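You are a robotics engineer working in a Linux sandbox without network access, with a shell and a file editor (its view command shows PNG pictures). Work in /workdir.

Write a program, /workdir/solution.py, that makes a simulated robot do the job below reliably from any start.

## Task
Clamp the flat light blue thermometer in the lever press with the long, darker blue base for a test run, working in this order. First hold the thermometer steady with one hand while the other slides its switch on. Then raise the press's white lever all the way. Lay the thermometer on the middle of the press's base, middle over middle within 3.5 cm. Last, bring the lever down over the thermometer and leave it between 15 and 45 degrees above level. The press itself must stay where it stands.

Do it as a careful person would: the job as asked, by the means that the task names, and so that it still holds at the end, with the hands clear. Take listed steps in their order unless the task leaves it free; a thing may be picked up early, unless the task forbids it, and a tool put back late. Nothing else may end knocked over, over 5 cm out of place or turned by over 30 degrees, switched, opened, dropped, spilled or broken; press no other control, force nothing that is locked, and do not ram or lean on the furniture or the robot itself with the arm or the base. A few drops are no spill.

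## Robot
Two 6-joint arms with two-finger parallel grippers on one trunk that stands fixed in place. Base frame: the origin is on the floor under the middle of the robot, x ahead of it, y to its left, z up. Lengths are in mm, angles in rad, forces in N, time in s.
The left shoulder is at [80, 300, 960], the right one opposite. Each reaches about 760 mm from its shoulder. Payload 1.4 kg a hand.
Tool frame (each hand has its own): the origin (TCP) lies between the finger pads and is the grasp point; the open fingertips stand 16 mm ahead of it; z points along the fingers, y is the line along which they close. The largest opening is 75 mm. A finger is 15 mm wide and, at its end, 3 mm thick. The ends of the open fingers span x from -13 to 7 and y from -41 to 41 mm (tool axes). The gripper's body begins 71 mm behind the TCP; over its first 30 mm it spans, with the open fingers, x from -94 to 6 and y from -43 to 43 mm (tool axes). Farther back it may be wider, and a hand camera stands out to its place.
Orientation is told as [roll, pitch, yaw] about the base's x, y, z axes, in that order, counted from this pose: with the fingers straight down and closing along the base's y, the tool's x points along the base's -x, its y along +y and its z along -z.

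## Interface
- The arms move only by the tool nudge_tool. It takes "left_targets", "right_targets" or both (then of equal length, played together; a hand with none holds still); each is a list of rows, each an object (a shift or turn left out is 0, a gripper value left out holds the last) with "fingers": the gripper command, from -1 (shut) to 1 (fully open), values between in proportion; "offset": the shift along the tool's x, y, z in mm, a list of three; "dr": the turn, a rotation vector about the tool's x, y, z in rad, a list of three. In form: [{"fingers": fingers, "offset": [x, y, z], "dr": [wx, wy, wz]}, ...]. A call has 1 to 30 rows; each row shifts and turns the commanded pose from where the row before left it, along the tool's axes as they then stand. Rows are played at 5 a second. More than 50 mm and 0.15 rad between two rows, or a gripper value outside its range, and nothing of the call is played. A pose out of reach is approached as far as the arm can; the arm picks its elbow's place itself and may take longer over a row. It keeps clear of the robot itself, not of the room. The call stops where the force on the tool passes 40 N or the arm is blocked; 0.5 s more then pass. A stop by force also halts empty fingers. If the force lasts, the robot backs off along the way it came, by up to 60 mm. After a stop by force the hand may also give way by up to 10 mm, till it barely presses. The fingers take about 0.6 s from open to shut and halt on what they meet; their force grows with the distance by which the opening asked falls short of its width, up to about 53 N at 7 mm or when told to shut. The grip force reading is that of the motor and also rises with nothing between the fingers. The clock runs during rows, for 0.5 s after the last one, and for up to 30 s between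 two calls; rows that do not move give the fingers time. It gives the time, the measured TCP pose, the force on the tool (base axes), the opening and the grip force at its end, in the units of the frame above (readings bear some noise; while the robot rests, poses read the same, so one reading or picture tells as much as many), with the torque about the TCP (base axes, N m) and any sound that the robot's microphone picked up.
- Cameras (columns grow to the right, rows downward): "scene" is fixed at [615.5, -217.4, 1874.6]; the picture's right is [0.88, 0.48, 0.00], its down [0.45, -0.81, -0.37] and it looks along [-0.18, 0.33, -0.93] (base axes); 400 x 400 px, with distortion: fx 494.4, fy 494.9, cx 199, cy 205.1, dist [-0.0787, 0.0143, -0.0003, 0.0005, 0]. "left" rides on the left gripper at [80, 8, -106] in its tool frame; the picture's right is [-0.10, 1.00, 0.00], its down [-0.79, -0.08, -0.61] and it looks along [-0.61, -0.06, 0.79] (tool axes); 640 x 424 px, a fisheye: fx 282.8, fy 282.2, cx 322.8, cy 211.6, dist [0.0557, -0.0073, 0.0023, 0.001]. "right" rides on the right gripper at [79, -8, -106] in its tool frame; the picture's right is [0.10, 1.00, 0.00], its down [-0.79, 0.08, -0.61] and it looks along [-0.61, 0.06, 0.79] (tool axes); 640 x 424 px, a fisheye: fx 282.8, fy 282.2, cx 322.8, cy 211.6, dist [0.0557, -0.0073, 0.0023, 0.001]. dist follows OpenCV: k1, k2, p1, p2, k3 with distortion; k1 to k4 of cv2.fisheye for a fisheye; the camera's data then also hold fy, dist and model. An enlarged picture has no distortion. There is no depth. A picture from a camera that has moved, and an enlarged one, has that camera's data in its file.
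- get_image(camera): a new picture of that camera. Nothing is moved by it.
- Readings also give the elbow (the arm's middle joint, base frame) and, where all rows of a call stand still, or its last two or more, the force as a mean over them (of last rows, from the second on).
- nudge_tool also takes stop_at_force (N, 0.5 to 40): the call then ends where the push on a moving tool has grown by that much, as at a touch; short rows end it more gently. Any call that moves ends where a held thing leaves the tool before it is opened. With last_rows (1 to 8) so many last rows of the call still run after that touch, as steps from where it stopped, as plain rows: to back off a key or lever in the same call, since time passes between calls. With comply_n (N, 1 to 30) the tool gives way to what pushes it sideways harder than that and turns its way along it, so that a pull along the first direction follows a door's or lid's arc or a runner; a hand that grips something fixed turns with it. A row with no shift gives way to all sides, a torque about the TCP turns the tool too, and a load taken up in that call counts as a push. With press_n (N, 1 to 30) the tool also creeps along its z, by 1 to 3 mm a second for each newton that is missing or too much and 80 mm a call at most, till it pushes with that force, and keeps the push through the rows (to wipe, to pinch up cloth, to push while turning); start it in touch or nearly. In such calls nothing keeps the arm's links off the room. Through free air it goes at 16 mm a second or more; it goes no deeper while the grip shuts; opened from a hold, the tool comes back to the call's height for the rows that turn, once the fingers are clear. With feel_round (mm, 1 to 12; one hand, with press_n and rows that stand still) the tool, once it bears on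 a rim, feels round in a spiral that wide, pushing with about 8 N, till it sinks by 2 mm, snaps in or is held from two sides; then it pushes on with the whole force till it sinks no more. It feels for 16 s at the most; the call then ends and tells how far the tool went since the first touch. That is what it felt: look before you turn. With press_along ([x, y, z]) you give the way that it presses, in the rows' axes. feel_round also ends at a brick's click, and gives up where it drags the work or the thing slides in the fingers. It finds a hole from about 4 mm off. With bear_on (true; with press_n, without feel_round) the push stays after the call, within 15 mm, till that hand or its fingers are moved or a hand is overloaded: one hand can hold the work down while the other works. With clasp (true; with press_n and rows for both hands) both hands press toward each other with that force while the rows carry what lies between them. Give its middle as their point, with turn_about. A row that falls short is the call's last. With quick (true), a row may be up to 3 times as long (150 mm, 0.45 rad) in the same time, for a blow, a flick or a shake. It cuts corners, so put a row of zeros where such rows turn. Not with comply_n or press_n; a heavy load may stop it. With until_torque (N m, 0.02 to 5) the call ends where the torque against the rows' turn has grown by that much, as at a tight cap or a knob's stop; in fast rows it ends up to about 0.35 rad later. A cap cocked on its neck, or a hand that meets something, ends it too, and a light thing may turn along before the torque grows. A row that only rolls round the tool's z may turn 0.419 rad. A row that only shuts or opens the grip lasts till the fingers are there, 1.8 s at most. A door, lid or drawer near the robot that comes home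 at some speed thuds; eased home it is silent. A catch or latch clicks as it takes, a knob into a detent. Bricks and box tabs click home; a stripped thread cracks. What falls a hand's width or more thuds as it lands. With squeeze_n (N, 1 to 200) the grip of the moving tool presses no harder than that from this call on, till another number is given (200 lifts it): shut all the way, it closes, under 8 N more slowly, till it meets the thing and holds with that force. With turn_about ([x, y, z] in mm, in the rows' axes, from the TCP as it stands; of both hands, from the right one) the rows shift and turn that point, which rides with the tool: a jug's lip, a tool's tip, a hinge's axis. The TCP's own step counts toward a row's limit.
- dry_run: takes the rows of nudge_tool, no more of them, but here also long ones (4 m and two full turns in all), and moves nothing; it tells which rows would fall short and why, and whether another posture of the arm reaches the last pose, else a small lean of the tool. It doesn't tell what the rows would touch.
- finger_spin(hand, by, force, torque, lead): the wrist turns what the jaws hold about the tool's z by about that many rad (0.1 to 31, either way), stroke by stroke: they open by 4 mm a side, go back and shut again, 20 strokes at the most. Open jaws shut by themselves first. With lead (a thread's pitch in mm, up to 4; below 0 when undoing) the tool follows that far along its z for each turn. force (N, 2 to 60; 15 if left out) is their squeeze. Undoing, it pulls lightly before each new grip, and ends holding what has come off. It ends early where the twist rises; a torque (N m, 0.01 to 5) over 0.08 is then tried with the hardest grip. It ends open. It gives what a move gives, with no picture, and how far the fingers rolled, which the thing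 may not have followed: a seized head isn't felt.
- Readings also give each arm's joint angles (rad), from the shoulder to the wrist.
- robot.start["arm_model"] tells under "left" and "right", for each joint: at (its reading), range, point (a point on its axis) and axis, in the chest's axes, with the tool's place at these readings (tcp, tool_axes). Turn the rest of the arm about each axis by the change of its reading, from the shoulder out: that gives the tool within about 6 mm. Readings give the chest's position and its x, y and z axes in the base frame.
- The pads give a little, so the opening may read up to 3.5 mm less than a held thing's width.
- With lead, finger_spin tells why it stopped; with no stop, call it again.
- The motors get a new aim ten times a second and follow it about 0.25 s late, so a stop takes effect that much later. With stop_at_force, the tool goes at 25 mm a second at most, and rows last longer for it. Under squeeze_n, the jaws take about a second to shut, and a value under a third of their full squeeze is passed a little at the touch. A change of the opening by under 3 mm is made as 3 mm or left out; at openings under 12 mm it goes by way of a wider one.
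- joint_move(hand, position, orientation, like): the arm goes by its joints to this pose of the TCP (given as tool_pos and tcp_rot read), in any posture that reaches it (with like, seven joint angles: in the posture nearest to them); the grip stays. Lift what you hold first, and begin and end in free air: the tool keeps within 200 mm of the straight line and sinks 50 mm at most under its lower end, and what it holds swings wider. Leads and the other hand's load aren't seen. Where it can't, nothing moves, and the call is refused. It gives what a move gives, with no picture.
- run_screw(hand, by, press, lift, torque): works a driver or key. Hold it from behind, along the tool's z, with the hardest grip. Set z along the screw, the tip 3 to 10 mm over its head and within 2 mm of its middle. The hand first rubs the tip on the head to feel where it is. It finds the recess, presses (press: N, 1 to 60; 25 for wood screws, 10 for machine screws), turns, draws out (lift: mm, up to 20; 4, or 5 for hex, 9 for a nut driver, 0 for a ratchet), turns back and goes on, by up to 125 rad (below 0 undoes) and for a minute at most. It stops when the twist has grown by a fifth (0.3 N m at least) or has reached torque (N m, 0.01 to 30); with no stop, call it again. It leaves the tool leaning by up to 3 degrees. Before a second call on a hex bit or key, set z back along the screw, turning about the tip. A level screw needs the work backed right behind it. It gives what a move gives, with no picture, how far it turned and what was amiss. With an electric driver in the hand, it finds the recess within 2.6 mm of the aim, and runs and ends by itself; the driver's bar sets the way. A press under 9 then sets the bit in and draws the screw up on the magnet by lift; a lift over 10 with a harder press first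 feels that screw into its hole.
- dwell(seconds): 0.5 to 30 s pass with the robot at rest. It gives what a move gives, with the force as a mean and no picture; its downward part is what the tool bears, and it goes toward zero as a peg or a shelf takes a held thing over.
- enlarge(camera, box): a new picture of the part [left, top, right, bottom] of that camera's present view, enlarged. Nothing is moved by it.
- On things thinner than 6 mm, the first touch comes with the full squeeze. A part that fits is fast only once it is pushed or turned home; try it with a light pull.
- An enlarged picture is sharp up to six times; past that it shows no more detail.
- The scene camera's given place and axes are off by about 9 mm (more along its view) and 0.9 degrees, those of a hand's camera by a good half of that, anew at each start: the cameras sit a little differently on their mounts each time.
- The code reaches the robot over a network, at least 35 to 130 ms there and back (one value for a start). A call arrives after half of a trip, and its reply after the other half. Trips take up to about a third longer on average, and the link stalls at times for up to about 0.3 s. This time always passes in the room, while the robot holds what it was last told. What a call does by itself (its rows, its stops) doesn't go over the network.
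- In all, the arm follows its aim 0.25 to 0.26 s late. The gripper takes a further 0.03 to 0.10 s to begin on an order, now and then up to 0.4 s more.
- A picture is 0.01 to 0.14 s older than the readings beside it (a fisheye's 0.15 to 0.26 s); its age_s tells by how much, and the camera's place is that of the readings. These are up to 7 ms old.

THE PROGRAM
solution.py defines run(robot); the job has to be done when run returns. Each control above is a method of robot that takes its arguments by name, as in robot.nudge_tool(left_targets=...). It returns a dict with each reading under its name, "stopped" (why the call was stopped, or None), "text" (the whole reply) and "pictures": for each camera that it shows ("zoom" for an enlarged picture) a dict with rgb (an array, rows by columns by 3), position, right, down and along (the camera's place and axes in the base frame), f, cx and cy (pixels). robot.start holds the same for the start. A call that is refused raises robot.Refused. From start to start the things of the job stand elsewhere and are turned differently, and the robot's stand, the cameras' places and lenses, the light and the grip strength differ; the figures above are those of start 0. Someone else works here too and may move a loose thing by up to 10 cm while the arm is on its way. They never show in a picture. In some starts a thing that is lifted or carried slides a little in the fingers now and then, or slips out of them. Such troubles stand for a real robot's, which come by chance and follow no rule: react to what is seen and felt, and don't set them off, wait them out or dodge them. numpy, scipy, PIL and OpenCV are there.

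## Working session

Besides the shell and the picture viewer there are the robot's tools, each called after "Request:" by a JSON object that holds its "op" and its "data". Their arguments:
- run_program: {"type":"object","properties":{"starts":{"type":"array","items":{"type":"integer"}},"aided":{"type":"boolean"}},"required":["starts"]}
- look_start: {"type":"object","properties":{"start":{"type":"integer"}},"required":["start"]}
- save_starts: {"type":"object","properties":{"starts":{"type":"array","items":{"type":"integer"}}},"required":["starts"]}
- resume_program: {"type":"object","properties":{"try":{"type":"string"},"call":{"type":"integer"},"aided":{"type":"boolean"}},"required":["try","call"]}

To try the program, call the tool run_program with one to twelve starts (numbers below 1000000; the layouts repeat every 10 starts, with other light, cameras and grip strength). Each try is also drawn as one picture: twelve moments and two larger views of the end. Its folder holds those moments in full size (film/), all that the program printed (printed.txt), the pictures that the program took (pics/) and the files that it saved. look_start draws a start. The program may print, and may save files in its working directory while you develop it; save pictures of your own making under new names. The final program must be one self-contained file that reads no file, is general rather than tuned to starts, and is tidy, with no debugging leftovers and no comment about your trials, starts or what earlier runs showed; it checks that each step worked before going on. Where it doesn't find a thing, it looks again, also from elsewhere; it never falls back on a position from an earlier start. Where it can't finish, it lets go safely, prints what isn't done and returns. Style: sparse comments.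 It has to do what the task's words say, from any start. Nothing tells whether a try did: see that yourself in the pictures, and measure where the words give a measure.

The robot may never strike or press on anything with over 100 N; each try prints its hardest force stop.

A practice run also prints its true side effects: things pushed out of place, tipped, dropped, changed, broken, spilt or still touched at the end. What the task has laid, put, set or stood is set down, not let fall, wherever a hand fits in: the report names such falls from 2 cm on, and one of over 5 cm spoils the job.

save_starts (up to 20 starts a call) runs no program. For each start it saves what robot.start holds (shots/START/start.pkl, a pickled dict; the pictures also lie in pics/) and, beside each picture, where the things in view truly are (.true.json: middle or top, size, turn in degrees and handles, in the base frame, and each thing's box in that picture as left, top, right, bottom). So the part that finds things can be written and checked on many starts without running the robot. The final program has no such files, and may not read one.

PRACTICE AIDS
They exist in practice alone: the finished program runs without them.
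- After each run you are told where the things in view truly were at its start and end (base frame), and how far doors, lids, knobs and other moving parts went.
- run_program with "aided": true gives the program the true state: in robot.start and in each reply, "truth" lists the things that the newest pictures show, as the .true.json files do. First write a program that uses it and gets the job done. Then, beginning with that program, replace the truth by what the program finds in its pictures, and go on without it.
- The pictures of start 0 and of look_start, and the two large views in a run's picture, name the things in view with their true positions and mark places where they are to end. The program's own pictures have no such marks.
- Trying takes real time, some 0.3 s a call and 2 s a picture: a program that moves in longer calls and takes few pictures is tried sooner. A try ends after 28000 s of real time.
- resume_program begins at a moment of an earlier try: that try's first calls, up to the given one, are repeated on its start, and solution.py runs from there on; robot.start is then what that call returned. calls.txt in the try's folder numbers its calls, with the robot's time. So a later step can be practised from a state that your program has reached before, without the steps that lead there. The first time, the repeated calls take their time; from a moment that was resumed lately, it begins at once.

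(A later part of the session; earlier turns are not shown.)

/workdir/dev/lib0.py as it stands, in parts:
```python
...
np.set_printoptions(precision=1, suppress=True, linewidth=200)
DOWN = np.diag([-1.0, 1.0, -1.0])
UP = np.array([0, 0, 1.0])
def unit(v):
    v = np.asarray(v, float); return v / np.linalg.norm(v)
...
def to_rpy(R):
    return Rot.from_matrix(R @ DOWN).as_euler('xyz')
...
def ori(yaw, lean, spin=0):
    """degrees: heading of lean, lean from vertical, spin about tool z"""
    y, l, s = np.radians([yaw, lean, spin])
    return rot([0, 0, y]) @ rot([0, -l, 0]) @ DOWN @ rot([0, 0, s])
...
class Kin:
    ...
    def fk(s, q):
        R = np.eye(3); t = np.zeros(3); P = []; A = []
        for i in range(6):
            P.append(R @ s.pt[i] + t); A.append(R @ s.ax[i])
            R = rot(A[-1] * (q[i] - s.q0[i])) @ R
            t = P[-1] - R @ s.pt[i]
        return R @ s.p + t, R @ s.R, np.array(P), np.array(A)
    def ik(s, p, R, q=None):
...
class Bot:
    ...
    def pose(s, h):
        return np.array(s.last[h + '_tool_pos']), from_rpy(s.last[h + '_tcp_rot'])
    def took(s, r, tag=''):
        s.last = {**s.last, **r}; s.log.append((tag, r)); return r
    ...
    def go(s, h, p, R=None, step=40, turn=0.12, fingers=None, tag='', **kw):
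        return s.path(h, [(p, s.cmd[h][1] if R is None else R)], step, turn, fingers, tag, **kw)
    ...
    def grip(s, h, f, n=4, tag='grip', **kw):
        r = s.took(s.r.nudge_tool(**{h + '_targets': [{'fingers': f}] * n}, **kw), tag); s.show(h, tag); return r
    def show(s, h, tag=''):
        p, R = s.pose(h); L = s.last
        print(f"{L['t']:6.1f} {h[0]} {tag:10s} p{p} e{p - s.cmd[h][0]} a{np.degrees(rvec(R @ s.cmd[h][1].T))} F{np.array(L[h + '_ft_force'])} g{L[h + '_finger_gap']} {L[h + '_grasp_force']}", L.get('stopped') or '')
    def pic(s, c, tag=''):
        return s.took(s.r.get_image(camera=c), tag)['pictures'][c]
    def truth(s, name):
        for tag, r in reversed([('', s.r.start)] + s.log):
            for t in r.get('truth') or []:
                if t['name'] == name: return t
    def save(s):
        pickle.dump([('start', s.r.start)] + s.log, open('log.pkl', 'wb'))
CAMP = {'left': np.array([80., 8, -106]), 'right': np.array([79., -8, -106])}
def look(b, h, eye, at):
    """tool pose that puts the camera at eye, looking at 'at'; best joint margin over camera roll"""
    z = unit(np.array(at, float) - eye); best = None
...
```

View /tmp/a.png

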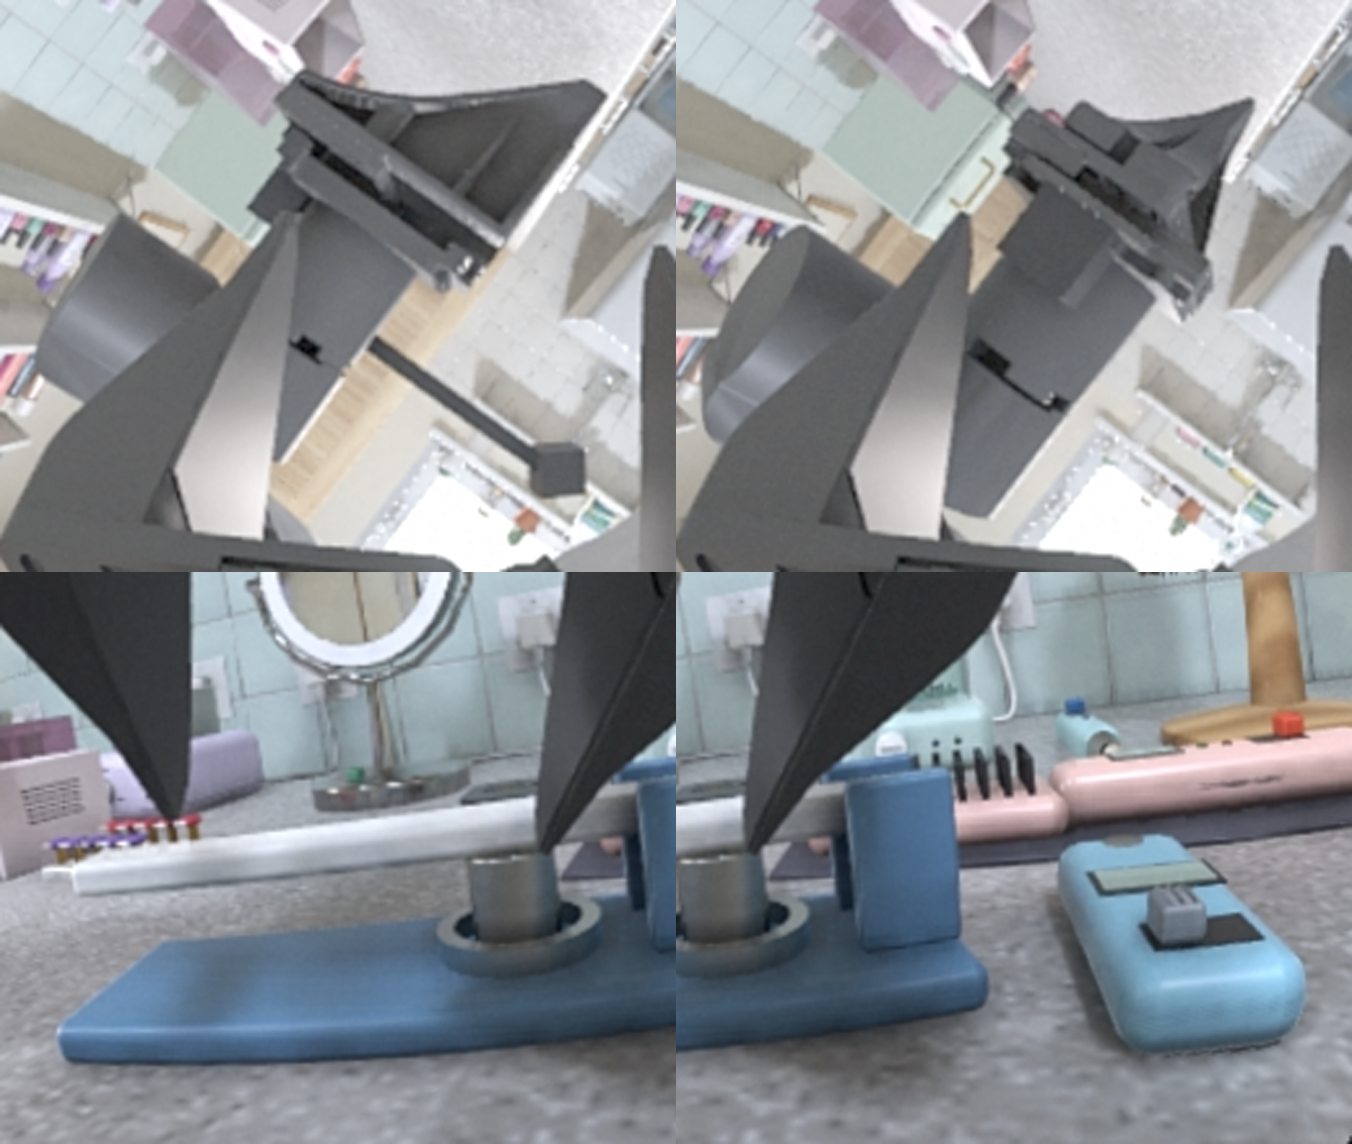

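```bash
cd /workdir/dev; python3 - <<'EOF'
s=open('lib0.py').read()
s=s.replace("DOWN = np.diag","_out = []\ndef print(*a): _out.append(' '.join(str(x) for x in a))\nDOWN = np.diag",1)
s=s.replace("    def save(s):\n","    def save(s):\n        open('out.txt', 'w').write('\\n'.join(_out) + '\\n')\n")
open('lib0.py','w').write(s)
EOF
cat > e2.py <<'EOF'
def run(robot):
    b = Bot(robot)
    try:
        lv = b.truth('pill crusher lever'); piv = np.array(lv['pivot']); ax = unit(lv['axis'])
        d = unit(np.array(lv['handles'][0]) - piv)
        yaw = np.degrees(np.arctan2(-d[1], -d[0]))
        h = 'right'
        def at(a, r=165): a = np.radians(a); return piv + r * (d * np.cos(a) + UP * np.sin(a))
        def st():
            b.pic('scene'); l = b.truth('pill crusher lever'); p = b.truth('pill crusher'); print('   lever', l['now'], p['centre'], p['yaw'], p['tilt'])
        b.go(h, b.cmd[h][0] + [0, 0, 110])
        b.go(h, at(0) + [0, 0, 70], ori(yaw, 20)); b.pic(h)
        b.go(h, at(0) + [0, 0, 4], step=15); b.pic(h)
        b.grip(h, -1, 6); b.pic(h); st()
        for a in (3, 6, 10, 20, 30, 40):
            b.go(h, at(a), ori(yaw, 20 + a * 0.7), step=8, tag=f'a{a}'); st()
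        b.grip(h, 0.2, 6); st(); b.took(robot.dwell(seconds=3)); st()
        b.grip(h, -1, 6)
        for a in (50, 60, 70, 76, 80, 83):
            b.go(h, at(a), ori(yaw, 20 + a * 0.7), step=8, tag=f'a{a}'); st()
        b.pic(h)
        b.grip(h, 0.6, 6); st()
        b.go(h, b.cmd[h][0] + 100 * d); st(); b.pic(h)
    finally:
        b.save()
EOF
cat lib0.py e2.py > ../solution.py
```

```text
(no output)
```

Request:
{"op": "run_program", "data": {"starts": [7], "aided": true}}

```text
start 7: the program ran to its end; ended at 35 s after 43 calls; force stops 0; side effects: none; picture: runs/004_start7/film.png
truly, at the start (base frame, mm): bath thermometer middle [545.0, -65.0, 891.0], turned -90.0 degrees; bath thermometer switch middle [510.0, -59.0, 907.0], slid to 0.0 (shut 0.0, open 13.0); pill crusher lever middle [519.0, 58.0, 926.0], turned to -0.0 degrees (shut 0.0, open 80.0); pill crusher middle [514.0, 56.0, 910.0], turned 22.0 degrees; brush cup middle [548.0, -530.0, 928.0], turned 0.0 degrees; press-on nail holder middle [678.0, 280.0, 894.0], turned -90.0 degrees; heated hair brush switch middle [698.0, -271.0, 916.0], slid to -0.0 (shut 0.0, open 13.0); powder brush middle [520.0, -650.0, 888.0], turned 0.0 degrees; comb middle [683.0, -450.0, 883.0], turned -90.0 degrees; heat mat middle [698.0, -180.0, 881.0], turned -90.0 degrees; nail lamp start button middle [693.0, 415.0, 968.0], slid to -0.0 (shut 0.0, open 3.0); heated hair brush middle [698.0, -180.0, 901.0], turned -90.0 degrees; left vanity bench cupboard door middle [437.0, 380.0, 495.0], turned to 0.0 degrees (shut 0.0, open 94.0); press-on nail holder middle [733.0, 280.0, 894.0], turned -90.0 degrees; powder brush middle [520.0, -685.0, 888.0], turned 0.0 degrees
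truly, at the end (base frame, mm): bath thermometer middle [545.0, -65.0, 891.0], turned -90.0 degrees; bath thermometer switch middle [510.0, -59.0, 907.0], slid to 0.0 (shut 0.0, open 13.0); pill crusher lever middle [525.0, 40.0, 926.0], turned to -0.0 degrees (shut 0.0, open 80.0); pill crusher middle [520.0, 38.0, 910.0], turned 22.0 degrees; heated hair brush middle [698.0, -180.0, 901.0], turned -90.0 degrees; heat mat middle [698.0, -180.0, 881.0], turned -90.0 degrees; powder compact lid middle [803.0, 30.0, 895.0], turned to -0.0 degrees (shut 0.0, open 125.0); press-on nail holder middle [678.0, 280.0, 894.0], turned -90.0 degrees; powder compact middle [803.0, 30.0, 885.0], turned -82.0 degrees; press-on nail holder middle [733.0, 280.0, 894.0], turned -90.0 degrees; heated hair brush switch middle [698.0, -271.0, 916.0], slid to -0.0 (shut 0.0, open 13.0); nail lamp start button middle [693.0, 415.0, 968.0], slid to -0.0 (shut 0.0, open 3.0); brush washer start button middle [863.0, -75.0, 903.0], slid to -0.0 (shut 0.0, open 3.0); left vanity bench cupboard door middle [437.0, 380.0, 495.0], turned to 0.0 degrees (shut 0.0, open 94.0); felt bit middle [798.0, -210.0, 893.0], turned to -0.0 degrees (shut 0.0, open 360.0); make-up mirror switch middle [880.0, 186.0, 908.0], slid to 0.0 (shut 0.0, open 13.0)
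truly, parts that move: bath thermometer switch slides from 0 (shut) to 13 (open) mm: 0 at the start, 0 to 0 on the way, 0 at the end; pill crusher lever turns from 0 (shut) to 80 (open) degrees: -0 at the start, -0 to 0.1 on the way, -0 at the end; heated hair brush switch slides from 0 (shut) to 13 (open) mm: -0 at the start, -0 to -0 on the way, -0 at the end; nail lamp start button slides from 0 (shut) to 3 (open) mm: -0 at the start, -0 to -0 on the way, -0 at the end; left vanity bench cupboard door turns from 0 (shut) to 94 (open) degrees: 0 at the start, 0 to 0 on the way, 0 at the end; powder compact lid turns from 0 (shut) to 125 (open) degrees: -0 at the start, -0 to -0 on the way, -0 at the end; felt bit turns from 0 (shut) to 360 (open) degrees: -0 at the start, -0 to -0 on the way, -0 at the end; brush washer start button slides from 0 (shut) to 3 (open) mm: -0 at the start, -0 to -0 on the way, -0 at the end
```

```bash
cd /workdir/runs/; cat $(ls -d * | tail -1)/out.txt
```

```text
   1.2 r            p[ 306.4 -298.2  990.1] e[-1.5  0.7 -4.3] a[ 0.1  0.7 -0.1] F[-2.9 -0.5 -3.8] g75.0 0.1 
   3.6 r            p[ 453.8   30.4 1007.9] e[13.7  4.4  7.9] a[ 4.2 -4.1 -0.2] F[-2.9 -4.5 -2.6] g75.0 0.1 
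   5.3 r            p[435.   15.7 926.6] e[ -5.1 -10.3  -7.4] a[-0.4  1.7 -0.8] F[ 1.2  0.5 -0.6] g75.0 0.1 
   7.6 r grip       p[434.6  18.4 926.6] e[-5.5 -7.6 -7.4] a[ 0.2  1.4 -0.5] F[3.8 2.2 0. ] g21.0 53.1 
   lever 0.0 [520.0, 41.0, 910.0] 21.0 0
   8.5 r a3         p[433.4  17.9 927.2] e[ -6.9  -8.2 -11.4] a[-0.1  2.7 -0.5] F[7.7 6.2 0.3] g21.0 52.9 
   lever 0.0 [519.0, 40.0, 910.0] 21.0 0
   9.6 r a6         p[431.3  17.4 927.5] e[ -9.6  -9.  -19.7] a[-0.5  3.9 -0.3] F[ 1.7  2.  -3.8] g21.0 52.8 
   lever 0.0 [518.0, 38.0, 910.0] 21.0 0
  10.8 r a10        p[428.5  12.6 930.3] e[-13.9 -14.4 -28.4] a[-2.1  5.3 -0.5] F[10.7  9.7 -1.7] g21.0 53.1 
   lever 0.0 [514.0, 34.0, 912.0] 22.0 2
  12.4 r a20        p[432.8  14.3 953.8] e[-16.5 -15.5 -32.6] a[-2.7  6.3 -0.4] F[ 9.2  8.  -1.4] g20.8 52.8 
   lever 0.0 [516.0, 33.0, 926.0] 21.0 9
  14.0 r a30        p[442.3  18.5 975. ] e[-18.3 -15.8 -37.5] a[-3.4  7.2  0.1] F[ 0.7 -1.1 -5.4] g20.8 53.0 
   lever 0.1 [522.0, 36.0, 938.0] 21.0 16
  15.5 r a40        p[455.5  22.8 990.6] e[-20.4 -17.7 -45.5] a[-4.3  8.4  0.2] F[ 1.  -0.8 -7.1] g20.8 53.2 
   lever 0.1 [530.0, 39.0, 947.0] 21.0 22
  17.7 r grip       p[ 468.8   28.9 1018.4] e[ -7.1 -11.6 -17.7] a[-1.3  2.8 -0.7] F[ 0.  -0.9 -3.2] g44.8 0.0 
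   lever -0.0 [520.0, 38.0, 910.0] 22.0 0
   lever -0.0 [520.0, 38.0, 910.0] 22.0 0
  23.6 r grip       p[ 470.7   30.1 1024. ] e[ -5.2 -10.4 -12.1] a[-0.9  1.9 -0.5] F[ 0.5  0.9 -0.9] g0.0 41.2 
  25.0 r a50        p[ 491.4   38.4 1048.1] e[-3.3 -9.8 -8.3] a[-0.3  1.6 -0.6] F[3.4 3.2 2.7] g0.0 40.8 
   lever -0.0 [520.0, 38.0, 910.0] 22.0 0
  26.5 r a60        p[ 512.1   47.8 1071.4] e[-4.4 -9.2 -1.5] a[ 0.2  0.7 -0.5] F[5.8 5.2 4.3] g0.0 40.6 
   lever -0.0 [520.0, 38.0, 910.0] 22.0 0
  27.9 r a70        p[ 534.5   56.8 1088.9] e[ -6.2 -10.    3.9] a[ 0.3  0.2 -0.5] F[3.  2.9 2.7] g0.0 40.4 
   lever -0.0 [520.0, 38.0, 910.0] 22.0 0
  29.2 r a76        p[ 550.    61.4 1092.9] e[ -6.  -11.6   2.8] a[ 0.2  0.4 -0.6] F[1.5 1.3 2.2] g0.0 41.0 
   lever -0.0 [520.0, 38.0, 910.0] 22.0 0
  30.5 r a80        p[ 561.2   65.3 1098.5] e[ -5.2 -11.9   6. ] a[ 0.4  0.2 -0.4] F[0.4 1.1 2.9] g0.0 40.3 
   lever -0.0 [520.0, 38.0, 910.0] 22.0 0
  31.5 r a83        p[ 568.1   68.  1094.5] e[ -6.3 -12.4   0.7] a[ 0.1  0.9 -0.5] F[-4.9 -4.1 -1.6] g0.0 40.7 
   lever -0.0 [520.0, 38.0, 910.0] 22.0 0
  33.9 r grip       p[ 569.6   68.8 1098.2] e[ -4.8 -11.6   4.4] a[ 0.4  0.  -0.6] F[-2.8 -1.7 -0.1] g59.6 0.1 
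   lever -0.0 [520.0, 38.0, 910.0] 22.0 0
  35.1 r            p[ 481.9   32.6 1089.2] e[  0.2 -10.3  -4.6] a[-0.5  0.5 -0.4] F[4.7 4.3 3. ] g59.6 0.0 
   lever -0.0 [520.0, 38.0, 910.0] 22.0 0
```

```bash
cd /workdir/dev; cat > e3.py <<'EOF'
def run(robot):
    b = Bot(robot)
    try:
        def jq(h):
            q = np.array(b.last[h + '_joint angles'])[J]; qc = b.kin[h].ik(*b.cmd[h], q)
            p, R, P, A = b.kin[h].fk(q)
            F = np.array(b.last[h + '_ft_force']); T = np.array(b.last[h + '_ft_torque'])
            tau = np.cross(A, (p - P) / 1000) @ F + A @ T
            print('      dq', None if qc is None else np.round((q - qc) * 1000), 'tau', np.round(tau * 100), 'T', np.round(T * 100), 'fk', p - b.pose(h)[0])
        h = 'right'
        b.go(h, b.cmd[h][0] + [0, 0, 70], fingers=-1); jq(h)
        b.go(h, [470, -280, 940], ori(0, 15)); jq(h)
        for z in (910, 900, 895, 890, 880, 870, 850, 830, 810, 830, 850, 870, 890, 910):
            b.go(h, [470, -280, z], step=10, tag=f'z{z}'); jq(h)
        b.go(h, [470, -280, 895], step=10)
        for n in (10, 20):
            r = b.took(robot.nudge_tool(right_targets=[{'offset': [0, 0, 0]}] * 15, press_n=n, bear_on=True)); b.show(h, f'press{n}'); jq(h); print(r['text'][:0] + '|'.join(l for l in r['text'].split('\n') if not l.startswith(('left_', 'right_', 'chest'))))
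            b.took(robot.dwell(seconds=2)); b.show(h, 'dwell')
        b.go('left', b.cmd['left'][0] + [0, 0, 70]); b.show(h, 'other')
        for i in range(4):
            b.go(h, b.cmd[h][0] + [0, 0, 10], step=10, tag='up'); jq(h)
        b.go(h, b.cmd[h][0] + [0, 0, 60], step=10, tag='up'); jq(h)
        r = b.took(robot.joint_move(hand=h, position=[470, -280, 940], orientation=to_rpy(ori(0, 15)).tolist())); b.cmd[h] = (np.array([470, -280, 940.]), ori(0, 15)); b.show(h, 'jm'); jq(h)
        r = b.go(h, [470, -280, 850], step=5, stop_at_force=4, tag='touch'); jq(h); print('|'.join(l for l in r['text'].split('\n') if not l.startswith(('left_', 'right_', 'chest'))))
        b.cmd[h] = b.pose(h)
        b.go(h, b.cmd[h][0] + [0, 0, 40], step=10, tag='up'); jq(h)
    finally:
        b.save()
EOF
cat lib0.py e3.py > ../solution.py
```

```text
(no output)
```

Request:
{"op": "run_program", "data": {"starts": [9]}}

```text
start 9: the program ran to its end; ended at 39 s after 30 calls; force stops 0; side effects: none; picture: runs/005_start9/film.png
truly, at the start (base frame, mm): bath thermometer middle [445.0, -59.0, 891.0], turned -90.0 degrees; bath thermometer switch middle [410.0, -53.0, 907.0], slid to 0.0 (shut 0.0, open 13.0); pill crusher lever middle [483.0, 103.0, 926.0], turned to -0.0 degrees (shut 0.0, open 80.0); pill crusher middle [480.0, 98.0, 910.0], turned 57.0 degrees; press-on nail holder middle [628.0, 230.0, 894.0], turned -90.0 degrees; brush cup middle [498.0, -580.0, 928.0], turned 0.0 degrees; heated hair brush switch middle [648.0, -321.0, 916.0], slid to -0.0 (shut 0.0, open 13.0); heat mat middle [648.0, -230.0, 881.0], turned -90.0 degrees; heated hair brush middle [648.0, -230.0, 901.0], turned -90.0 degrees; nail lamp start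 button middle [643.0, 365.0, 968.0], slid to -0.0 (shut 0.0, open 3.0); comb middle [633.0, -500.0, 883.0], turned -90.0 degrees; press-on nail holder middle [683.0, 230.0, 894.0], turned -90.0 degrees; nail lamp middle [673.0, 410.0, 922.0], turned -90.0 degrees; left vanity bench cupboard door middle [387.0, 330.0, 495.0], turned to 0.0 degrees (shut 0.0, open 94.0); powder brush middle [470.0, -700.0, 888.0], turned 0.0 degrees; nail polish bottle middle [646.0, 565.0, 905.0], turned -63.0 degrees
truly, at the end (base frame, mm): bath thermometer middle [445.0, -59.0, 891.0], turned -90.0 degrees; bath thermometer switch middle [410.0, -53.0, 907.0], slid to 0.0 (shut 0.0, open 13.0); pill crusher lever middle [483.0, 103.0, 926.0], turned to -0.0 degrees (shut 0.0, open 80.0); pill crusher middle [480.0, 98.0, 910.0], turned 57.0 degrees; heated hair brush switch middle [648.0, -321.0, 916.0], slid to -0.0 (shut 0.0, open 13.0); heat mat middle [648.0, -230.0, 881.0], turned -90.0 degrees; heated hair brush middle [648.0, -230.0, 901.0], turned -90.0 degrees; comb middle [633.0, -500.0, 883.0], turned -90.0 degrees; felt bit middle [748.0, -260.0, 893.0], turned to -0.0 degrees (shut 0.0, open 360.0); brush cup middle [498.0, -580.0, 928.0], turned 0.0 degrees; press-on nail holder middle [628.0, 230.0, 894.0], turned -90.0 degrees; nail lamp start button middle [643.0, 365.0, 968.0], slid to -0.0 (shut 0.0, open 3.0); nail buffer middle [837.0, -260.0, 893.0], turned 0.0 degrees; brush washer start button middle [813.0, -125.0, 903.0], slid to -0.0 (shut 0.0, open 3.0); press-on nail holder middle [683.0, 230.0, 894.0], turned -90.0 degrees; powder compact lid middle [753.0, -20.0, 895.0], turned to -0.0 degrees (shut 0.0, open 125.0)
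truly, parts that move: bath thermometer switch slides from 0 (shut) to 13 (open) mm: 0 at the start, 0 to 0 on the way, 0 at the end; pill crusher lever turns from 0 (shut) to 80 (open) degrees: -0 at the start, -0 to -0 on the way, -0 at the end; heated hair brush switch slides from 0 (shut) to 13 (open) mm: -0 at the start, -0 to -0 on the way, -0 at the end; nail lamp start button slides from 0 (shut) to 3 (open) mm: -0 at the start, -0 to -0 on the way, -0 at the end; left vanity bench cupboard door turns from 0 (shut) to 94 (open) degrees: 0 at the start, 0 to 0 on the way, 0 at the end; felt bit turns from 0 (shut) to 360 (open) degrees: -0 at the start, -0 to -0 on the way, -0 at the end; brush washer start button slides from 0 (shut) to 3 (open) mm: -0 at the start, -0 to -0 on the way, -0 at the end; powder compact lid turns from 0 (shut) to 125 (open) degrees: -0 at the start, -0 to -0 on the way, -0 at the end
```

```bash
cd /workdir/runs/; cat $(ls -d * | tail -1)/out.txt
```

```text
   1.0 r            p[ 307.3 -304.9  951.1] e[-1.7 -1.3 -4.5] a[ 0.   0.9 -0.2] F[-2.4  0.1 -2.9] g0.0 41.8 
      dq [-3. 10. 12. -6.  0. -2.] tau [ -4.  62. 119.  39.  -4.   6.] T [ 2. -6. -5.] fk [-0.1  0.6 -0.4]
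   2.6 r            p[ 468.  -281.1  941.5] e[-2.  -1.1  1.5] a[-0.1 -0.1  0.1] F[-8.  -0.4 -1.7] g0.0 42.2 
      dq [ -1. -11.  11.  -2.   2.  -3.] tau [  4.  81. 251. 198.  -3.  -6.] T [2. 0. 5.] fk [-0.   0.  -0.3]
   3.8 r z910       p[ 470.9 -280.6  915.7] e[ 0.9 -0.6  5.7] a[-0.  -0.6 -0. ] F[0.6 0.1 1.9] g0.0 42.8 
      dq [ -1. -10.  -8.   7.   2.  -2.] tau [  4. -70. -62. -12.  -5.   0.] T [3. 7. 1.] fk [ 0.  -0.3  0.4]
   4.5 r z900       p[ 470.7 -280.6  905.5] e[ 0.7 -0.6  5.5] a[-0.  -0.5 -0. ] F[ 0.2 -0.1  2.4] g0.0 42.5 
      dq [ 1. -9. -8.  7.  2. -2.] tau [ -1. -86. -61.  -1.   1.  -5.] T [-1.  9.  4.] fk [ 0.2  0.5 -0.3]
   5.3 r z895       p[ 471.2 -280.5  902. ] e[ 1.2 -0.5  7. ] a[-0.  -0.6 -0. ] F[ 0.1 -0.7  2.5] g0.0 42.6 
      dq [ -1. -10. -12.  11.   2.  -2.] tau [-26. -91. -62.   0.   4.  -4.] T [7. 8. 3.] fk [ 0.2 -0.4  0.1]
   6.1 r z890       p[ 471.4 -280.5  901.6] e[ 1.4 -0.5 11.6] a[-0.  -0.6 -0. ] F[ 2.8 -0.3  6.6] g0.0 42.2 
      dq [ -1. -12. -26.  27.   2.  -2.] tau [ -15. -259. -244.  -67.    5.   -4.] T [ 1. 16.  3.] fk [ 0.3 -0.4 -0.3]
   7.0 r z880       p[ 471.5 -280.3  900.7] e[ 1.5 -0.3 20.7] a[-0.  -1.1 -0. ] F[ 3.9 -0.1 11.8] g0.0 42.3 
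      dq [  1. -30. -37.  49.   2.  -2.] tau [ -10. -452. -401.  -90.    3.   -2.] T [ 0. 33.  2.] fk [-0.1  0.2 -0.1]
   7.8 r z870       p[ 471.5 -280.2  900.2] e[ 1.5 -0.2 30.2] a[-0.  -1.6 -0. ] F[ 2.8 -0.6 15.2] g0.0 42.3 
      dq [  1. -50. -46.  68.   2.   0.] tau [ -29. -574. -459.  -70.    9.   -3.] T [ 2. 38.  1.] fk [-0.1  0.2  0. ]
   8.8 r z850       p[ 471.6 -280.7  898.3] e[ 1.6 -0.7 48.3] a[-0.  -2.5 -0. ] F[-1.3 -1.  22.5] g0.0 42.7 
      dq [ -1. -88. -62. 106.   2.  -2.] tau [ -38. -817. -525.   21.    5.   -3.] T [ 9. 57.  1.] fk [-0.  -0.2 -0.2]
   9.8 r z830       p[ 471.2 -280.1  895.7] e[ 1.2 -0.1 65.7] a[-0.  -3.3 -0. ] F[-5.2 -0.6 29.2] g0.0 42.2 
      dq [   1. -129.  -74.  145.    2.    0.] tau [  -11. -1033.  -578.   106.     4.    -6.] T [-2. 78.  3.] fk [0.2 0.1 0.5]
  10.8 r z810       p[ 469.7 -280.2  889.1] e[-0.3 -0.2 79.1] a[-0.  -2.9 -0. ] F[-7.5 -1.4 36.2] g0.0 42.3 
      dq [   1. -157.  -87.  193.    4.    0.] tau [  -38. -1280.  -684.   147.    10.   -10.] T [ 4. 80.  5.] fk [ 0.1 -0.2 -0.1]
  11.8 r z830       p[ 470.5 -280.3  893.6] e[ 0.5 -0.3 63.6] a[-0.  -3.3 -0. ] F[-8.6 -0.1 27.8] g0.0 42.4 
      dq [   1. -129.  -63.  134.    2.    0.] tau [  13. -964. -445.  180.   -4.   -1.] T [-4. 66.  0.] fk [ 0.2  0.3 -0.1]
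  12.7 r z850       p[ 470.7 -280.4  898.6] e[ 0.7 -0.4 48.6] a[-0.  -3.2 -0. ] F[-8.6 -0.7 19.8] g0.0 41.8 
      dq [   1. -100.  -43.   89.    2.    0.] tau [  -9. -672. -242.  194.   -1.   -5.] T [ 3. 50.  3.] fk [-0.   0.4 -0.5]
  13.7 r z870       p[ 470.6 -280.3  900.1] e[ 0.6 -0.3 30.1] a[-0.  -2.6 -0. ] F[-9.6 -1.4 10.8] g0.0 41.8 
      dq [  1. -67. -16.  40.   2.   0.] tau [ -31. -346.    7.  219.    6.  -11.] T [ 7. 18.  7.] fk [-0.3  0.3 -0.7]
  14.8 r z890       p[ 470.7 -280.2  901.5] e[ 0.7 -0.2 11.5] a[-0.  -1.5 -0. ] F[-8.6 -1.3  1.8] g0.0 42.1 
      dq [  1. -30.   2.   2.   2.   0.] tau [-30. -22. 203. 203.   7. -10.] T [ 6. -2.  6.] fk [ 0.1  0.2 -0.1]
  15.8 r z910       p[ 468.7 -280.6  914.3] e[-1.3 -0.6  4.3] a[-0.1 -0.7 -0. ] F[-7.1 -0.9 -0.8] g0.0 42.4 
      dq [  1. -18.  11.  -6.   2.  -2.] tau [-18.  58. 217. 169.   6.  -8.] T [ 2. -6.  5.] fk [0.4 0.4 0. ]
  16.8 r            p[ 472.1 -280.5  902.2] e[ 2.1 -0.5  7.2] a[-0.1 -0.7 -0. ] F[ 0.6 -0.3  2.2] g0.0 42.5 
  20.4 r press10    p[ 472.7 -280.4  900.1] e[ 2.7 -0.4  5.1] a[-0.1 -0.7 -0. ] F[-2.6 -1.  12.4] g0.0 42.4 
      dq [  1.  -6. -10.   2.   2.  -2.] tau [ -33. -440. -225.   68.   12.   -7.] T [ 1. 32.  3.] fk [-0.1  0.4 -0.3]
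t: 20.4|right joints allow a turn about the tool's z of: [2.094, -2.094]
  22.9 r dwell      p[ 472.7 -280.5  900. ] e[ 2.7 -0.5  5. ] a[-0.1 -0.7 -0. ] F[-0.9  0.5 12. ] g0.0 42.4 
  26.7 r press20    p[ 473.2 -280.8  897.1] e[ 3.2 -0.8  2.1] a[-0.1 -0.7 -0. ] F[-7.3  0.  21.8] g0.0 41.8 
      dq [-1. -1. -6. -7.  4. -2.] tau [  13. -766. -325.  174.   -6.    0.] T [ 0. 47. -1.] fk [ 0.2 -0.3 -0.2]
t: 26.7|right joints allow a turn about the tool's z of: [2.094, -2.094]
  29.3 r dwell      p[ 473.2 -280.8  897.1] e[ 3.2 -0.8  2.1] a[-0.1 -0.7 -0. ] F[-6.4 -0.9 20.7] g0.0 42.0 
  30.3 l            p[304.7 298.5 950.3] e[-2.4  0.2 -4.4] a[-0.1  0.7 -0. ] F[-1.9 -0.7 -2.2] g75.0 0.0 
  30.3 r other      p[ 473.2 -280.8  897.2] e[ 3.2 -0.8  2.2] a[-0.1 -0.7 -0. ] F[-7.3 -0.2 21.2] g0.0 42.2 
  31.1 r up         p[ 472.8 -281.   897.9] e[ 2.8 -1.  -7.1] a[-0.1 -0.6 -0. ] F[-10.2   0.2  16. ] g0.0 42.2 
      dq [ -1.   6.  21. -37.   2.  -2.] tau [  27. -526.  -90.  252.  -15.    2.] T [ 3. 40. -1.] fk [-0.2  0.2 -0.2]
  31.9 r up         p[ 472.8 -280.9  898.6] e[  2.8  -0.9 -16.4] a[-0.1  0.1 -0. ] F[-8.2 -0.9 12. ] g0.0 42.0 
      dq [ -1.  24.  31. -53.   2.  -2.] tau [ -20. -384.  -41.  215.   13.   -8.] T [-6. 37.  2.] fk [ 0.1  0.1 -0.4]
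  32.6 r up         p[ 472.7 -280.8  899.6] e[  2.7  -0.8 -25.4] a[-0.1  0.3 -0. ] F[-9.8 -0.5  5.8] g0.0 42.1 
      dq [ -1.  31.  56. -83.   2.  -2.] tau [  -2. -147.  154.  250.   -8.   -0.] T [ 8. 22.  0.] fk [ 0.2 -0.  -0.5]
  33.4 r up         p[ 472.6 -280.3  900.2] e[  2.6  -0.3 -34.8] a[-0.2  0.8  0.1] F[-10.9  -0.9   2.4] g0.0 42.1 
      dq [   1.   42.   75. -103.    2.   -2.] tau [-14. -27. 255. 264.   4.  -4.] T [2. 2. 1.] fk [0.1 0.3 0.1]
  35.3 r up         p[ 481.6 -280.2  950.2] e[ 11.6  -0.2 -44.8] a[-0.1 -0.3  0.1] F[-9.7 -1.2 -3.4] g0.0 42.3 
      dq [   1.   28.  138. -171.    2.   -2.] tau [-24. 142. 323. 240.  10. -12.] T [ 0. -4.  7.] fk [-0.1  0.6 -0.1]
  36.2 r jm         p[ 469.9 -280.5  934.4] e[-0.1 -0.5 -5.6] a[-0.2  1.3  0.1] F[ 7.8 -0.5  1.9] g0.0 42.0 
      dq [  1.  23. -13.  12.   2.  -2.] tau [ -31.  -84. -241. -182.   16.   -8.] T [-3. 10.  5.] fk [ 0.   0.4 -0.2]
  37.2 r touch      p[ 469.2 -280.9  929.2] e[-0.8 -0.9 79.2] a[-0.2  1.1  0.1] F[ 1.5 -0.1  0.3] g0.0 41.3 stopped in row 2 (right hand): the force on the tool changed by as much as was asked; the commanded pose now lies on the row's line, as far along as the tool got
      dq [  -1.  -56. -239.  315.    2.   -2.] tau [ -3. -16. -47. -37.   2.  -4.] T [0. 0. 4.] fk [-0.1 -0.1 -0.1]
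t: 37.2|right joints allow a turn about the tool's z of: [2.094, -2.094]|stopped in row 2 (right hand): the force on the tool changed by as much as was asked; the commanded pose now lies on the row's line, as far along as the tool got
  38.6 r up         p[ 468.7 -280.8  967.9] e[-0.5  0.1 -1.3] a[ 0.  -0.4  0. ] F[-1.1  0.4 -2.1] g0.0 42.3 
      dq [  1. -10.  21. -18.  -1.   1.] tau [ 23.  77.  77.  26. -10.  -2.] T [ 2. -4.  4.] fk [ 0.   0.6 -0.2]
```

```bash
cd /workdir/dev; cat >> lib0.py <<'EOF'
KP = np.array([80, 80, 80, 10, 10, 10.])
def pushing(b, h, p, R, F, at=(0, 0, 0)):
    """commanded pose that makes the tool at (p, R) exert F at tool point 'at'"""
    k = b.kin[h]; q = k.ik(p, R, np.array(b.last[h + '_joint angles'])[J])
    pp, RR, P, A = k.fk(q)
    tau = np.cross(A, (pp + RR @ np.array(at) - P) / 1000) @ np.array(F, float)
    return k.fk(q + tau / KP)[:2]
def felt(b, h, at=(0, 0, 0)):
    """force exerted, least squares from joint deflection"""
    k = b.kin[h]; q = np.array(b.last[h + '_joint angles'])[J]; qc = k.ik(*b.cmd[h], q)
    if qc is None: return None
    pp, RR, P, A = k.fk(q)
    Jt = np.cross(A, (pp + RR @ np.array(at) - P) / 1000); w = 1 / np.array([.6, .9, .9, .1, .1, .1])
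    return np.linalg.lstsq(Jt * w[:, None], KP * (qc - q) * w, rcond=None)[0]
def zoom(b, p, half=60, tag='zoom'):
    c = b.r.start['pictures']['scene']; d = np.array(p) - c['position']
    u = c['cx'] + c['f'] * d @ c['right'] / (d @ c['along']); v = c['cy'] + c['f'] * d @ c['down'] / (d @ c['along'])
    return b.took(b.r.enlarge(camera='scene', box=[int(u - half), int(v - half), int(u + half), int(v + half)]), tag)['pictures']['zoom']
EOF
cat > e4.py <<'EOF'
def run(robot):
    b = Bot(robot)
    try:
        lv = b.truth('pill crusher lever'); piv = np.array(lv['pivot']); ax = unit(lv['axis'])
        d = unit(np.array(lv['handles'][0]) - piv)
        yaw = np.degrees(np.arctan2(-d[1], -d[0]))
        side = np.cross(UP, -d)
        def at(a, r=165): a = np.radians(a); return piv + r * (d * np.cos(a) + UP * np.sin(a))
        def st():
            b.pic('scene'); l = b.truth('pill crusher lever'); p = b.truth('pill crusher'); print('   lever', l['now'], p['centre'], p['yaw'], p['tilt'], 'R', felt(b, 'right'), 'L', felt(b, 'left', (0, 0, 16)))
            return l['now']
        b.go('left', b.cmd['left'][0] + [0, 0, 90], fingers=-1); b.go('right', b.cmd['right'][0] + [0, 0, 90])
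        RL = ori(yaw - 90, 42, 90)
        tip = piv + 115 * d + 16 * side; tip[2] = 894
        pl = tip - 16 * RL[:, 2]
        b.go('left', pl + 50 * side + [0, 0, 50], RL); b.go('left', pl + [0, 0, 8], step=15); b.pic('left')
        b.go('left', pl + [0, 0, -6], step=5); zoom(b, at(0, 100)); st()
        pl, RL = b.pose('left')
        for N in (10, 25):
            b.go('left', *pushing(b, 'left', pl, RL, [0, 0, -N], (0, 0, 16)), step=10, turn=0.04, tag=f'N{N}'); st()
        h = 'right'
        b.go(h, at(0) + 50 * d + [0, 0, 50], ori(yaw, 35))
        b.go(h, at(0) + [0, 0, 2], step=15); b.pic(h)
        b.grip(h, -1, 6); b.pic(h); zoom(b, at(0, 100)); st()
        p0, R0 = b.pose(h); a = 0; F = 0
        for i in range(16):
            n = -d * np.sin(np.radians(a)) + UP * np.cos(np.radians(a))
            F += 2
            b.go(h, *pushing(b, h, p0 + at(a) - at(0), ori(yaw, 35 + a * .4), F * n), step=8, turn=0.04, tag=f'F{F}')
            a1 = st()
            if a1 > a + 3: F -= 2
            a = a1
            if a > 79 or b.truth('pill crusher')['tilt'] > 5: break
        zoom(b, at(0, 100))
    finally:
        b.save()
EOF
cat lib0.py e4.py > ../solution.py; python3 - <<'EOF'
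exec(open('/workdir/dev/lib0.py').read())
import builtins
st=pickle.load(open('/workdir/shots/9/start.pkl','rb'))
k={h:Kin(st,h) for h in ('left','right')}
np.set_printoptions(precision=2)
for s in (90,-90): builtins.print(k['left'].ik([440,90,910],ori(-33,42,s)), ori(-33,42,s)[:,0])
builtins.print(k['right'].ik([436,31,930],ori(57,35)),k['right'].ik([511,145,1092],ori(57,67)))
EOF
```

```text
[ 0.62  0.14  2.22  0.05  1.6  -1.54] [ 0.54  0.84 -0.  ]
[0.35 0.17 2.18 0.07 1.42 1.4 ] [-0.54 -0.84 -0.  ]
[ 0.69  0.53  1.42  0.6   1.4  -0.26] [ 0.72  0.7   0.85  0.44  1.32 -0.11]
```

```bash
cd /workdir/dev; sed -i 's/ori(yaw - 90, 42, 90)/ori(yaw - 90, 42, -90)/' e4.py; cat lib0.py e4.py > ../solution.py
cat > /workdir/dev/mos.py <<'EOF'
import sys, glob, pickle, cv2, numpy as np
# mos.py RUNPREFIX cams [indices]
run = sorted(glob.glob(f'/workdir/runs/{sys.argv[1]}*'))[-1]
fs = [f for f in sorted(glob.glob(run + '/pics/*.png'))[3:] if any(c in f.split('/')[-1] for c in sys.argv[2].split(','))]
print(len(fs), [f.split('/')[-1][:-4] for f in fs])
if len(sys.argv) > 3: fs = [fs[int(i)] for i in sys.argv[3].split(',')]
ims = []
for f in fs:
    im = cv2.imread(f); s = 400 / im.shape[0]; im = cv2.resize(im, None, fx=s, fy=s, interpolation=cv2.INTER_AREA)
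    cv2.putText(im, f.split('/')[-1][:-4], (5, 20), 0, .6, (0, 255, 255), 2); ims.append(im)
rows = [[]]
for im in ims:
    if sum(i.shape[1] for i in rows[-1]) + im.shape[1] > 1620: rows.append([])
    rows[-1].append(im)
rows = [np.hstack(r) for r in rows]; W = max(r.shape[1] for r in rows)
cv2.imwrite('/tmp/a.png', np.vstack([np.pad(r, ((0, 0), (0, W - r.shape[1]), (0, 0))) for r in rows]))
EOF
```

```text
(no output)
```

Request:
{"op": "run_program", "data": {"starts": [9], "aided": true}}

```text
start 9: the program ran to its end; ended at 42 s after 52 calls; force stops 0; side effects: pill press is still touched; pill press lever is still touched; picture: runs/006_start9/film.png
truly, at the start (base frame, mm): bath thermometer middle [445.0, -59.0, 891.0], turned -90.0 degrees; bath thermometer switch middle [410.0, -53.0, 907.0], slid to 0.0 (shut 0.0, open 13.0); pill crusher lever middle [483.0, 103.0, 926.0], turned to -0.0 degrees (shut 0.0, open 80.0); pill crusher middle [480.0, 98.0, 910.0], turned 57.0 degrees; press-on nail holder middle [628.0, 230.0, 894.0], turned -90.0 degrees; brush cup middle [498.0, -580.0, 928.0], turned 0.0 degrees; heated hair brush switch middle [648.0, -321.0, 916.0], slid to -0.0 (shut 0.0, open 13.0); heat mat middle [648.0, -230.0, 881.0], turned -90.0 degrees; heated hair brush middle [648.0, -230.0, 901.0], turned -90.0 degrees; nail lamp start button middle [643.0, 365.0, 968.0], slid to -0.0 (shut 0.0, open 3.0); comb middle [633.0, -500.0, 883.0], turned -90.0 degrees; press-on nail holder middle [683.0, 230.0, 894.0], turned -90.0 degrees; nail lamp middle [673.0, 410.0, 922.0], turned -90.0 degrees; left vanity bench cupboard door middle [387.0, 330.0, 495.0], turned to 0.0 degrees (shut 0.0, open 94.0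); powder brush middle [470.0, -700.0, 888.0], turned 0.0 degrees; nail polish bottle middle [646.0, 565.0, 905.0], turned -63.0 degrees
truly, at the end (base frame, mm): bath thermometer middle [445.0, -59.0, 891.0], turned -90.0 degrees; bath thermometer switch middle [410.0, -53.0, 907.0], slid to 0.0 (shut 0.0, open 13.0); pill crusher lever middle [514.0, 150.0, 997.0], turned to 60.9 degrees (shut 0.0, open 80.0); pill crusher middle [492.0, 113.0, 910.0], turned 60.0 degrees; press-on nail holder middle [628.0, 230.0, 894.0], turned -90.0 degrees; press-on nail holder middle [683.0, 230.0, 894.0], turned -90.0 degrees; nail lamp start button middle [643.0, 365.0, 968.0], slid to -0.0 (shut 0.0, open 3.0); powder compact lid middle [753.0, -20.0, 895.0], turned to -0.0 degrees (shut 0.0, open 125.0); powder compact middle [753.0, -20.0, 885.0], turned -82.0 degrees; heated hair brush middle [648.0, -230.0, 901.0], turned -90.0 degrees; make-up mirror switch middle [830.0, 136.0, 908.0], slid to 0.0 (shut 0.0, open 13.0); nail lamp middle [673.0, 410.0, 922.0], turned -90.0 degrees; heat mat middle [648.0, -230.0, 881.0], turned -90.0 degrees; make-up mirror head middle [878.0, 130.0, 1090.0], turned to 0.0 degrees (shut 0.0, open 30.0); make-up mirror middle [878.0, 130.0, 988.0], turned -90.0 degrees; brush washer start button middle [813.0, -125.0, 903.0], slid to -0.0 (shut 0.0, open 3.0)
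truly, parts that move: bath thermometer switch slides from 0 (shut) to 13 (open) mm: 0 at the start, 0 to 0 on the way, 0 at the end; pill crusher lever turns from 0 (shut) to 80 (open) degrees: -0 at the start, -0 to 60.9 on the way, 60.9 at the end; heated hair brush switch slides from 0 (shut) to 13 (open) mm: -0 at the start, -0 to -0 on the way, -0 at the end; nail lamp start button slides from 0 (shut) to 3 (open) mm: -0 at the start, -0 to -0 on the way, -0 at the end; left vanity bench cupboard door turns from 0 (shut) to 94 (open) degrees: 0 at the start, 0 to 0 on the way, 0 at the end; right vanity bench cupboard door turns from 0 (shut) to 94 (open) degrees: 0 at the start, 0 to 0 on the way, 0 at the end; powder compact lid turns from 0 (shut) to 125 (open) degrees: -0 at the start, -0 to -0 on the way, -0 at the end; make-up mirror switch slides from 0 (shut) to 13 (open) mm: 0 at the start, 0 to 0 on the way, 0 at the end
```

```bash
cd /workdir/runs/; cat $(ls -d * | tail -1)/out.txt; python3 ../dev/mos.py 006 zoom,left,right
```

```text
   1.2 l            p[305.6 297.9 969.7] e[-1.5 -0.4 -5. ] a[-0.1  0.9 -0.1] F[-2.3 -0.1 -4. ] g0.0 41.8 
   2.4 r            p[ 308.2 -303.8  971.5] e[-0.8 -0.2 -4.1] a[-0.1  0.8 -0. ] F[-0.1 -0.4 -2.3] g75.0 0.0 
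   5.2 l            p[399.6 116.2 955.2] e[-0.1  1.  -0.7] a[ 0.1  0.1 -0.3] F[3.7 1.1 1.3] g0.0 41.7 
   6.8 l            p[439.6  89.4 915.9] e[-1.8  1.7  2. ] a[-0.1 -0.2 -0.1] F[-4.  1.  1.] g0.0 41.9 
   8.1 l            p[447.7  85.6 915.1] e[ 6.3 -2.1 15.2] a[-1.1 -2.3 -0.2] F[-0.7  1.2  4.4] g0.0 42.1 
   lever -0.0 [484.0, 96.0, 910.0] 58.0 0 R [0.3 0.  2.7] L [ 2.3 -2.5 -4. ]
  10.3 l N10        p[446.2  87.3 912. ] e[ 43.5 -23.7  59.1] a[ -7.8 -12.3  -0.4] F[-0.7  0.   9. ] g0.0 42.0 
   lever -0.0 [484.0, 96.0, 910.0] 58.0 0 R [0.3 0.  2.7] L [ 0.1 -0.3 -9.8]
  13.6 l N25        p[439.9  89.4 900.8] e[123.5 -66.9 110.5] a[-19.3 -29.9   0.6] F[ 0.1 -1.8 19.9] g0.0 42.1 
   lever -0.0 [483.0, 97.0, 910.0] 57.0 0 R [0.3 0.  2.7] L [ -1.4   1.  -22.5]
  16.3 r            p[407.8 -14.2 981.4] e[-0.8 -3.7  1.4] a[-0.5  0.1 -0.7] F[-5.7 -5.8 -2.7] g75.0 0.0 
  17.9 r            p[434.1  27.1 933.4] e[-2.1 -4.2  1.4] a[-0.3  0.4  0.1] F[-5.7 -5.1 -1.3] g75.0 0.0 
  20.2 r grip       p[430.5  33.  934.5] e[-5.7  1.7  2.5] a[0.3 0.7 1.1] F[-1.1  0.8  2.6] g21.1 55.1 
   lever -0.0 [483.0, 97.0, 910.0] 58.0 0 R [ 1.3  0.2 -1.2] L [ -1.5   1.1 -22.4]
  21.6 r F2         p[430.2  33.9 935.9] e[-5.1 -3.8 -9.5] a[-1.2  2.2  1. ] F[7.2 5.9 2.5] g21.1 55.4 
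   lever 0.0 [483.0, 97.0, 910.0] 58.0 0 R [ 0.9 -0.   1.4] L [ -1.5   1.1 -22.4]
  22.7 r F4         p[429.5  34.5 936.4] e[-10.5  -7.7 -20.2] a[-2.9  3.6  0.9] F[ 3.4  1.6 -1.1] g21.1 55.1 
   lever 0.0 [483.0, 97.0, 910.0] 58.0 0 R [0.9 0.  3.3] L [ -1.5   1.1 -22.4]
  24.1 r F6         p[429.4  35.  937.3] e[-14.9 -11.4 -30.8] a[-4.6  5.   0.7] F[ 2.5  1.  -3.6] g21.1 55.4 
   lever 0.0 [483.0, 97.0, 910.0] 58.0 0 R [0.8 0.1 5.3] L [ -1.6   1.3 -22.2]
  25.2 r F8         p[430.1  34.4 937.7] e[-18.4 -16.1 -42.3] a[-6.2  6.7  0.6] F[ 0.2 -0.3 -5.4] g21.1 54.6 
   lever 0.0 [483.0, 97.0, 910.0] 58.0 0 R [0.8 0.3 7.1] L [ -1.5   1.1 -22.4]
  26.3 r F10        p[430.7  34.6 938.7] e[-21.6 -19.8 -53.4] a[-7.6  8.2  0.4] F[ 5.6  2.5 -4.6] g21.1 55.2 
   lever 0.1 [483.0, 97.0, 910.0] 58.0 0 R [0.8 0.4 8.7] L [ -1.5   1.1 -22.4]
  27.4 r F12        p[430.9  34.7 939.1] e[-25.1 -23.4 -65.9] a[-9.4  9.7  0.3] F[ 0.  -0.1 -8.7] g21.1 54.8 
   lever 0.1 [483.0, 97.0, 910.0] 58.0 0 R [ 0.8  0.5 10.8] L [ -1.5   1.1 -22.4]
  28.4 r F14        p[431.2  34.7 940.1] e[-28.1 -26.8 -77.6] a[-10.9  11.3   0.1] F[  2.2   0.8 -10. ] g21.1 54.7 
   lever 0.1 [483.0, 97.0, 910.0] 58.0 0 R [ 0.7  0.6 12.6] L [ -1.6   1.3 -22.2]
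  29.6 r F16        p[431.9  34.2 941.1] e[-30.4 -30.4 -89.6] a[-12.5  12.9  -0.1] F[ 2.5  2.4 -9.8] g21.1 55.3 
   lever 0.2 [483.0, 97.0, 910.0] 58.0 0 R [ 0.7  0.7 14.5] L [ -1.6   1.3 -22.2]
  30.7 r F18        p[432.1  34.4 942.2] e[ -32.9  -33.2 -102.3] a[-14.1  14.4  -0.4] F[ -3.4  -2.7 -14.9] g21.1 54.9 
   lever 0.5 [483.0, 97.0, 910.0] 58.0 0 R [ 0.6  0.8 16.3] L [ -1.6   1.3 -22.2]
  31.8 r F20        p[433.1  34.2 951. ] e[ -34.5  -36.4 -108.7] a[-15.2  15.6  -0.9] F[  1.    0.8 -13.3] g21.1 54.7 
   lever 3.3 [483.0, 97.0, 910.0] 58.0 0 R [ 1.   1.8 16. ] L [ -1.5   1.  -22.4]
  33.2 r F22        p[436.8  39.1 972.1] e[ -33.9  -37.1 -118.5] a[-16.8  16.7  -1.4] F[  6.    4.7 -10.9] g20.9 55.4 
   lever 10.1 [485.0, 100.0, 910.0] 58.0 0 R [ 1.2  2.7 15.9] L [ -1.6   0.6 -22.4]
  35.1 r F22        p[ 443.7   48.5 1003. ] e[ -28.2  -34.8 -127.5] a[-17.5  17.6  -1.9] F[ -1.8  -2.  -12.9] g20.9 55.0 
   lever 20.5 [487.0, 105.0, 910.0] 59.0 0 R [ 1.3  3.2 14.9] L [ -1.4  -0.2 -22.7]
  37.2 r F22        p[ 451.    63.1 1034.8] e[ -20.7  -30.  -149.4] a[-19.6  20.1  -2.6] F[  2.1   1.  -10.7] g21.1 55.1 
   lever 32.2 [488.0, 107.0, 910.0] 59.0 0 R [ 1.4  3.7 15.5] L [ -1.1  -0.8 -23.1]
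  39.1 r F22        p[ 461.8   82.3 1067.1] e[  -9.3  -22.4 -162.2] a[-19.8  21.3  -3. ] F[ 1.9 -0.6 -8.9] g21.1 55.0 
   lever 46.2 [489.0, 108.0, 910.0] 59.0 0 R [ 0.9  3.3 15.3] L [ -1.2  -0.9 -23.1]
  40.8 r F22        p[ 471.5   99.9 1085.7] e[  -3.7  -22.8 -170.5] a[-21.   22.3  -3.5] F[ -9.1 -10.  -18.6] g20.9 55.2 
   lever 55.4 [489.0, 108.0, 910.0] 59.0 0 R [ 2.5  5.7 14.3] L [ -1.2  -0.9 -23.1]
  42.1 r F22        p[ 480.2  116.1 1094. ] e[  -1.8  -22.  -162.5] a[-20.7  21.2  -3.2] F[-14.8 -15.3 -17.7] g20.9 54.0 
   lever 60.9 [492.0, 113.0, 910.0] 60.0 0 R [ 3.8  7.4 12.7] L [ -1.2  -1.8 -23.3]
6 ['006_left', '008_zoom', '016_right', '019_right', '020_zoom', '054_zoom']
```

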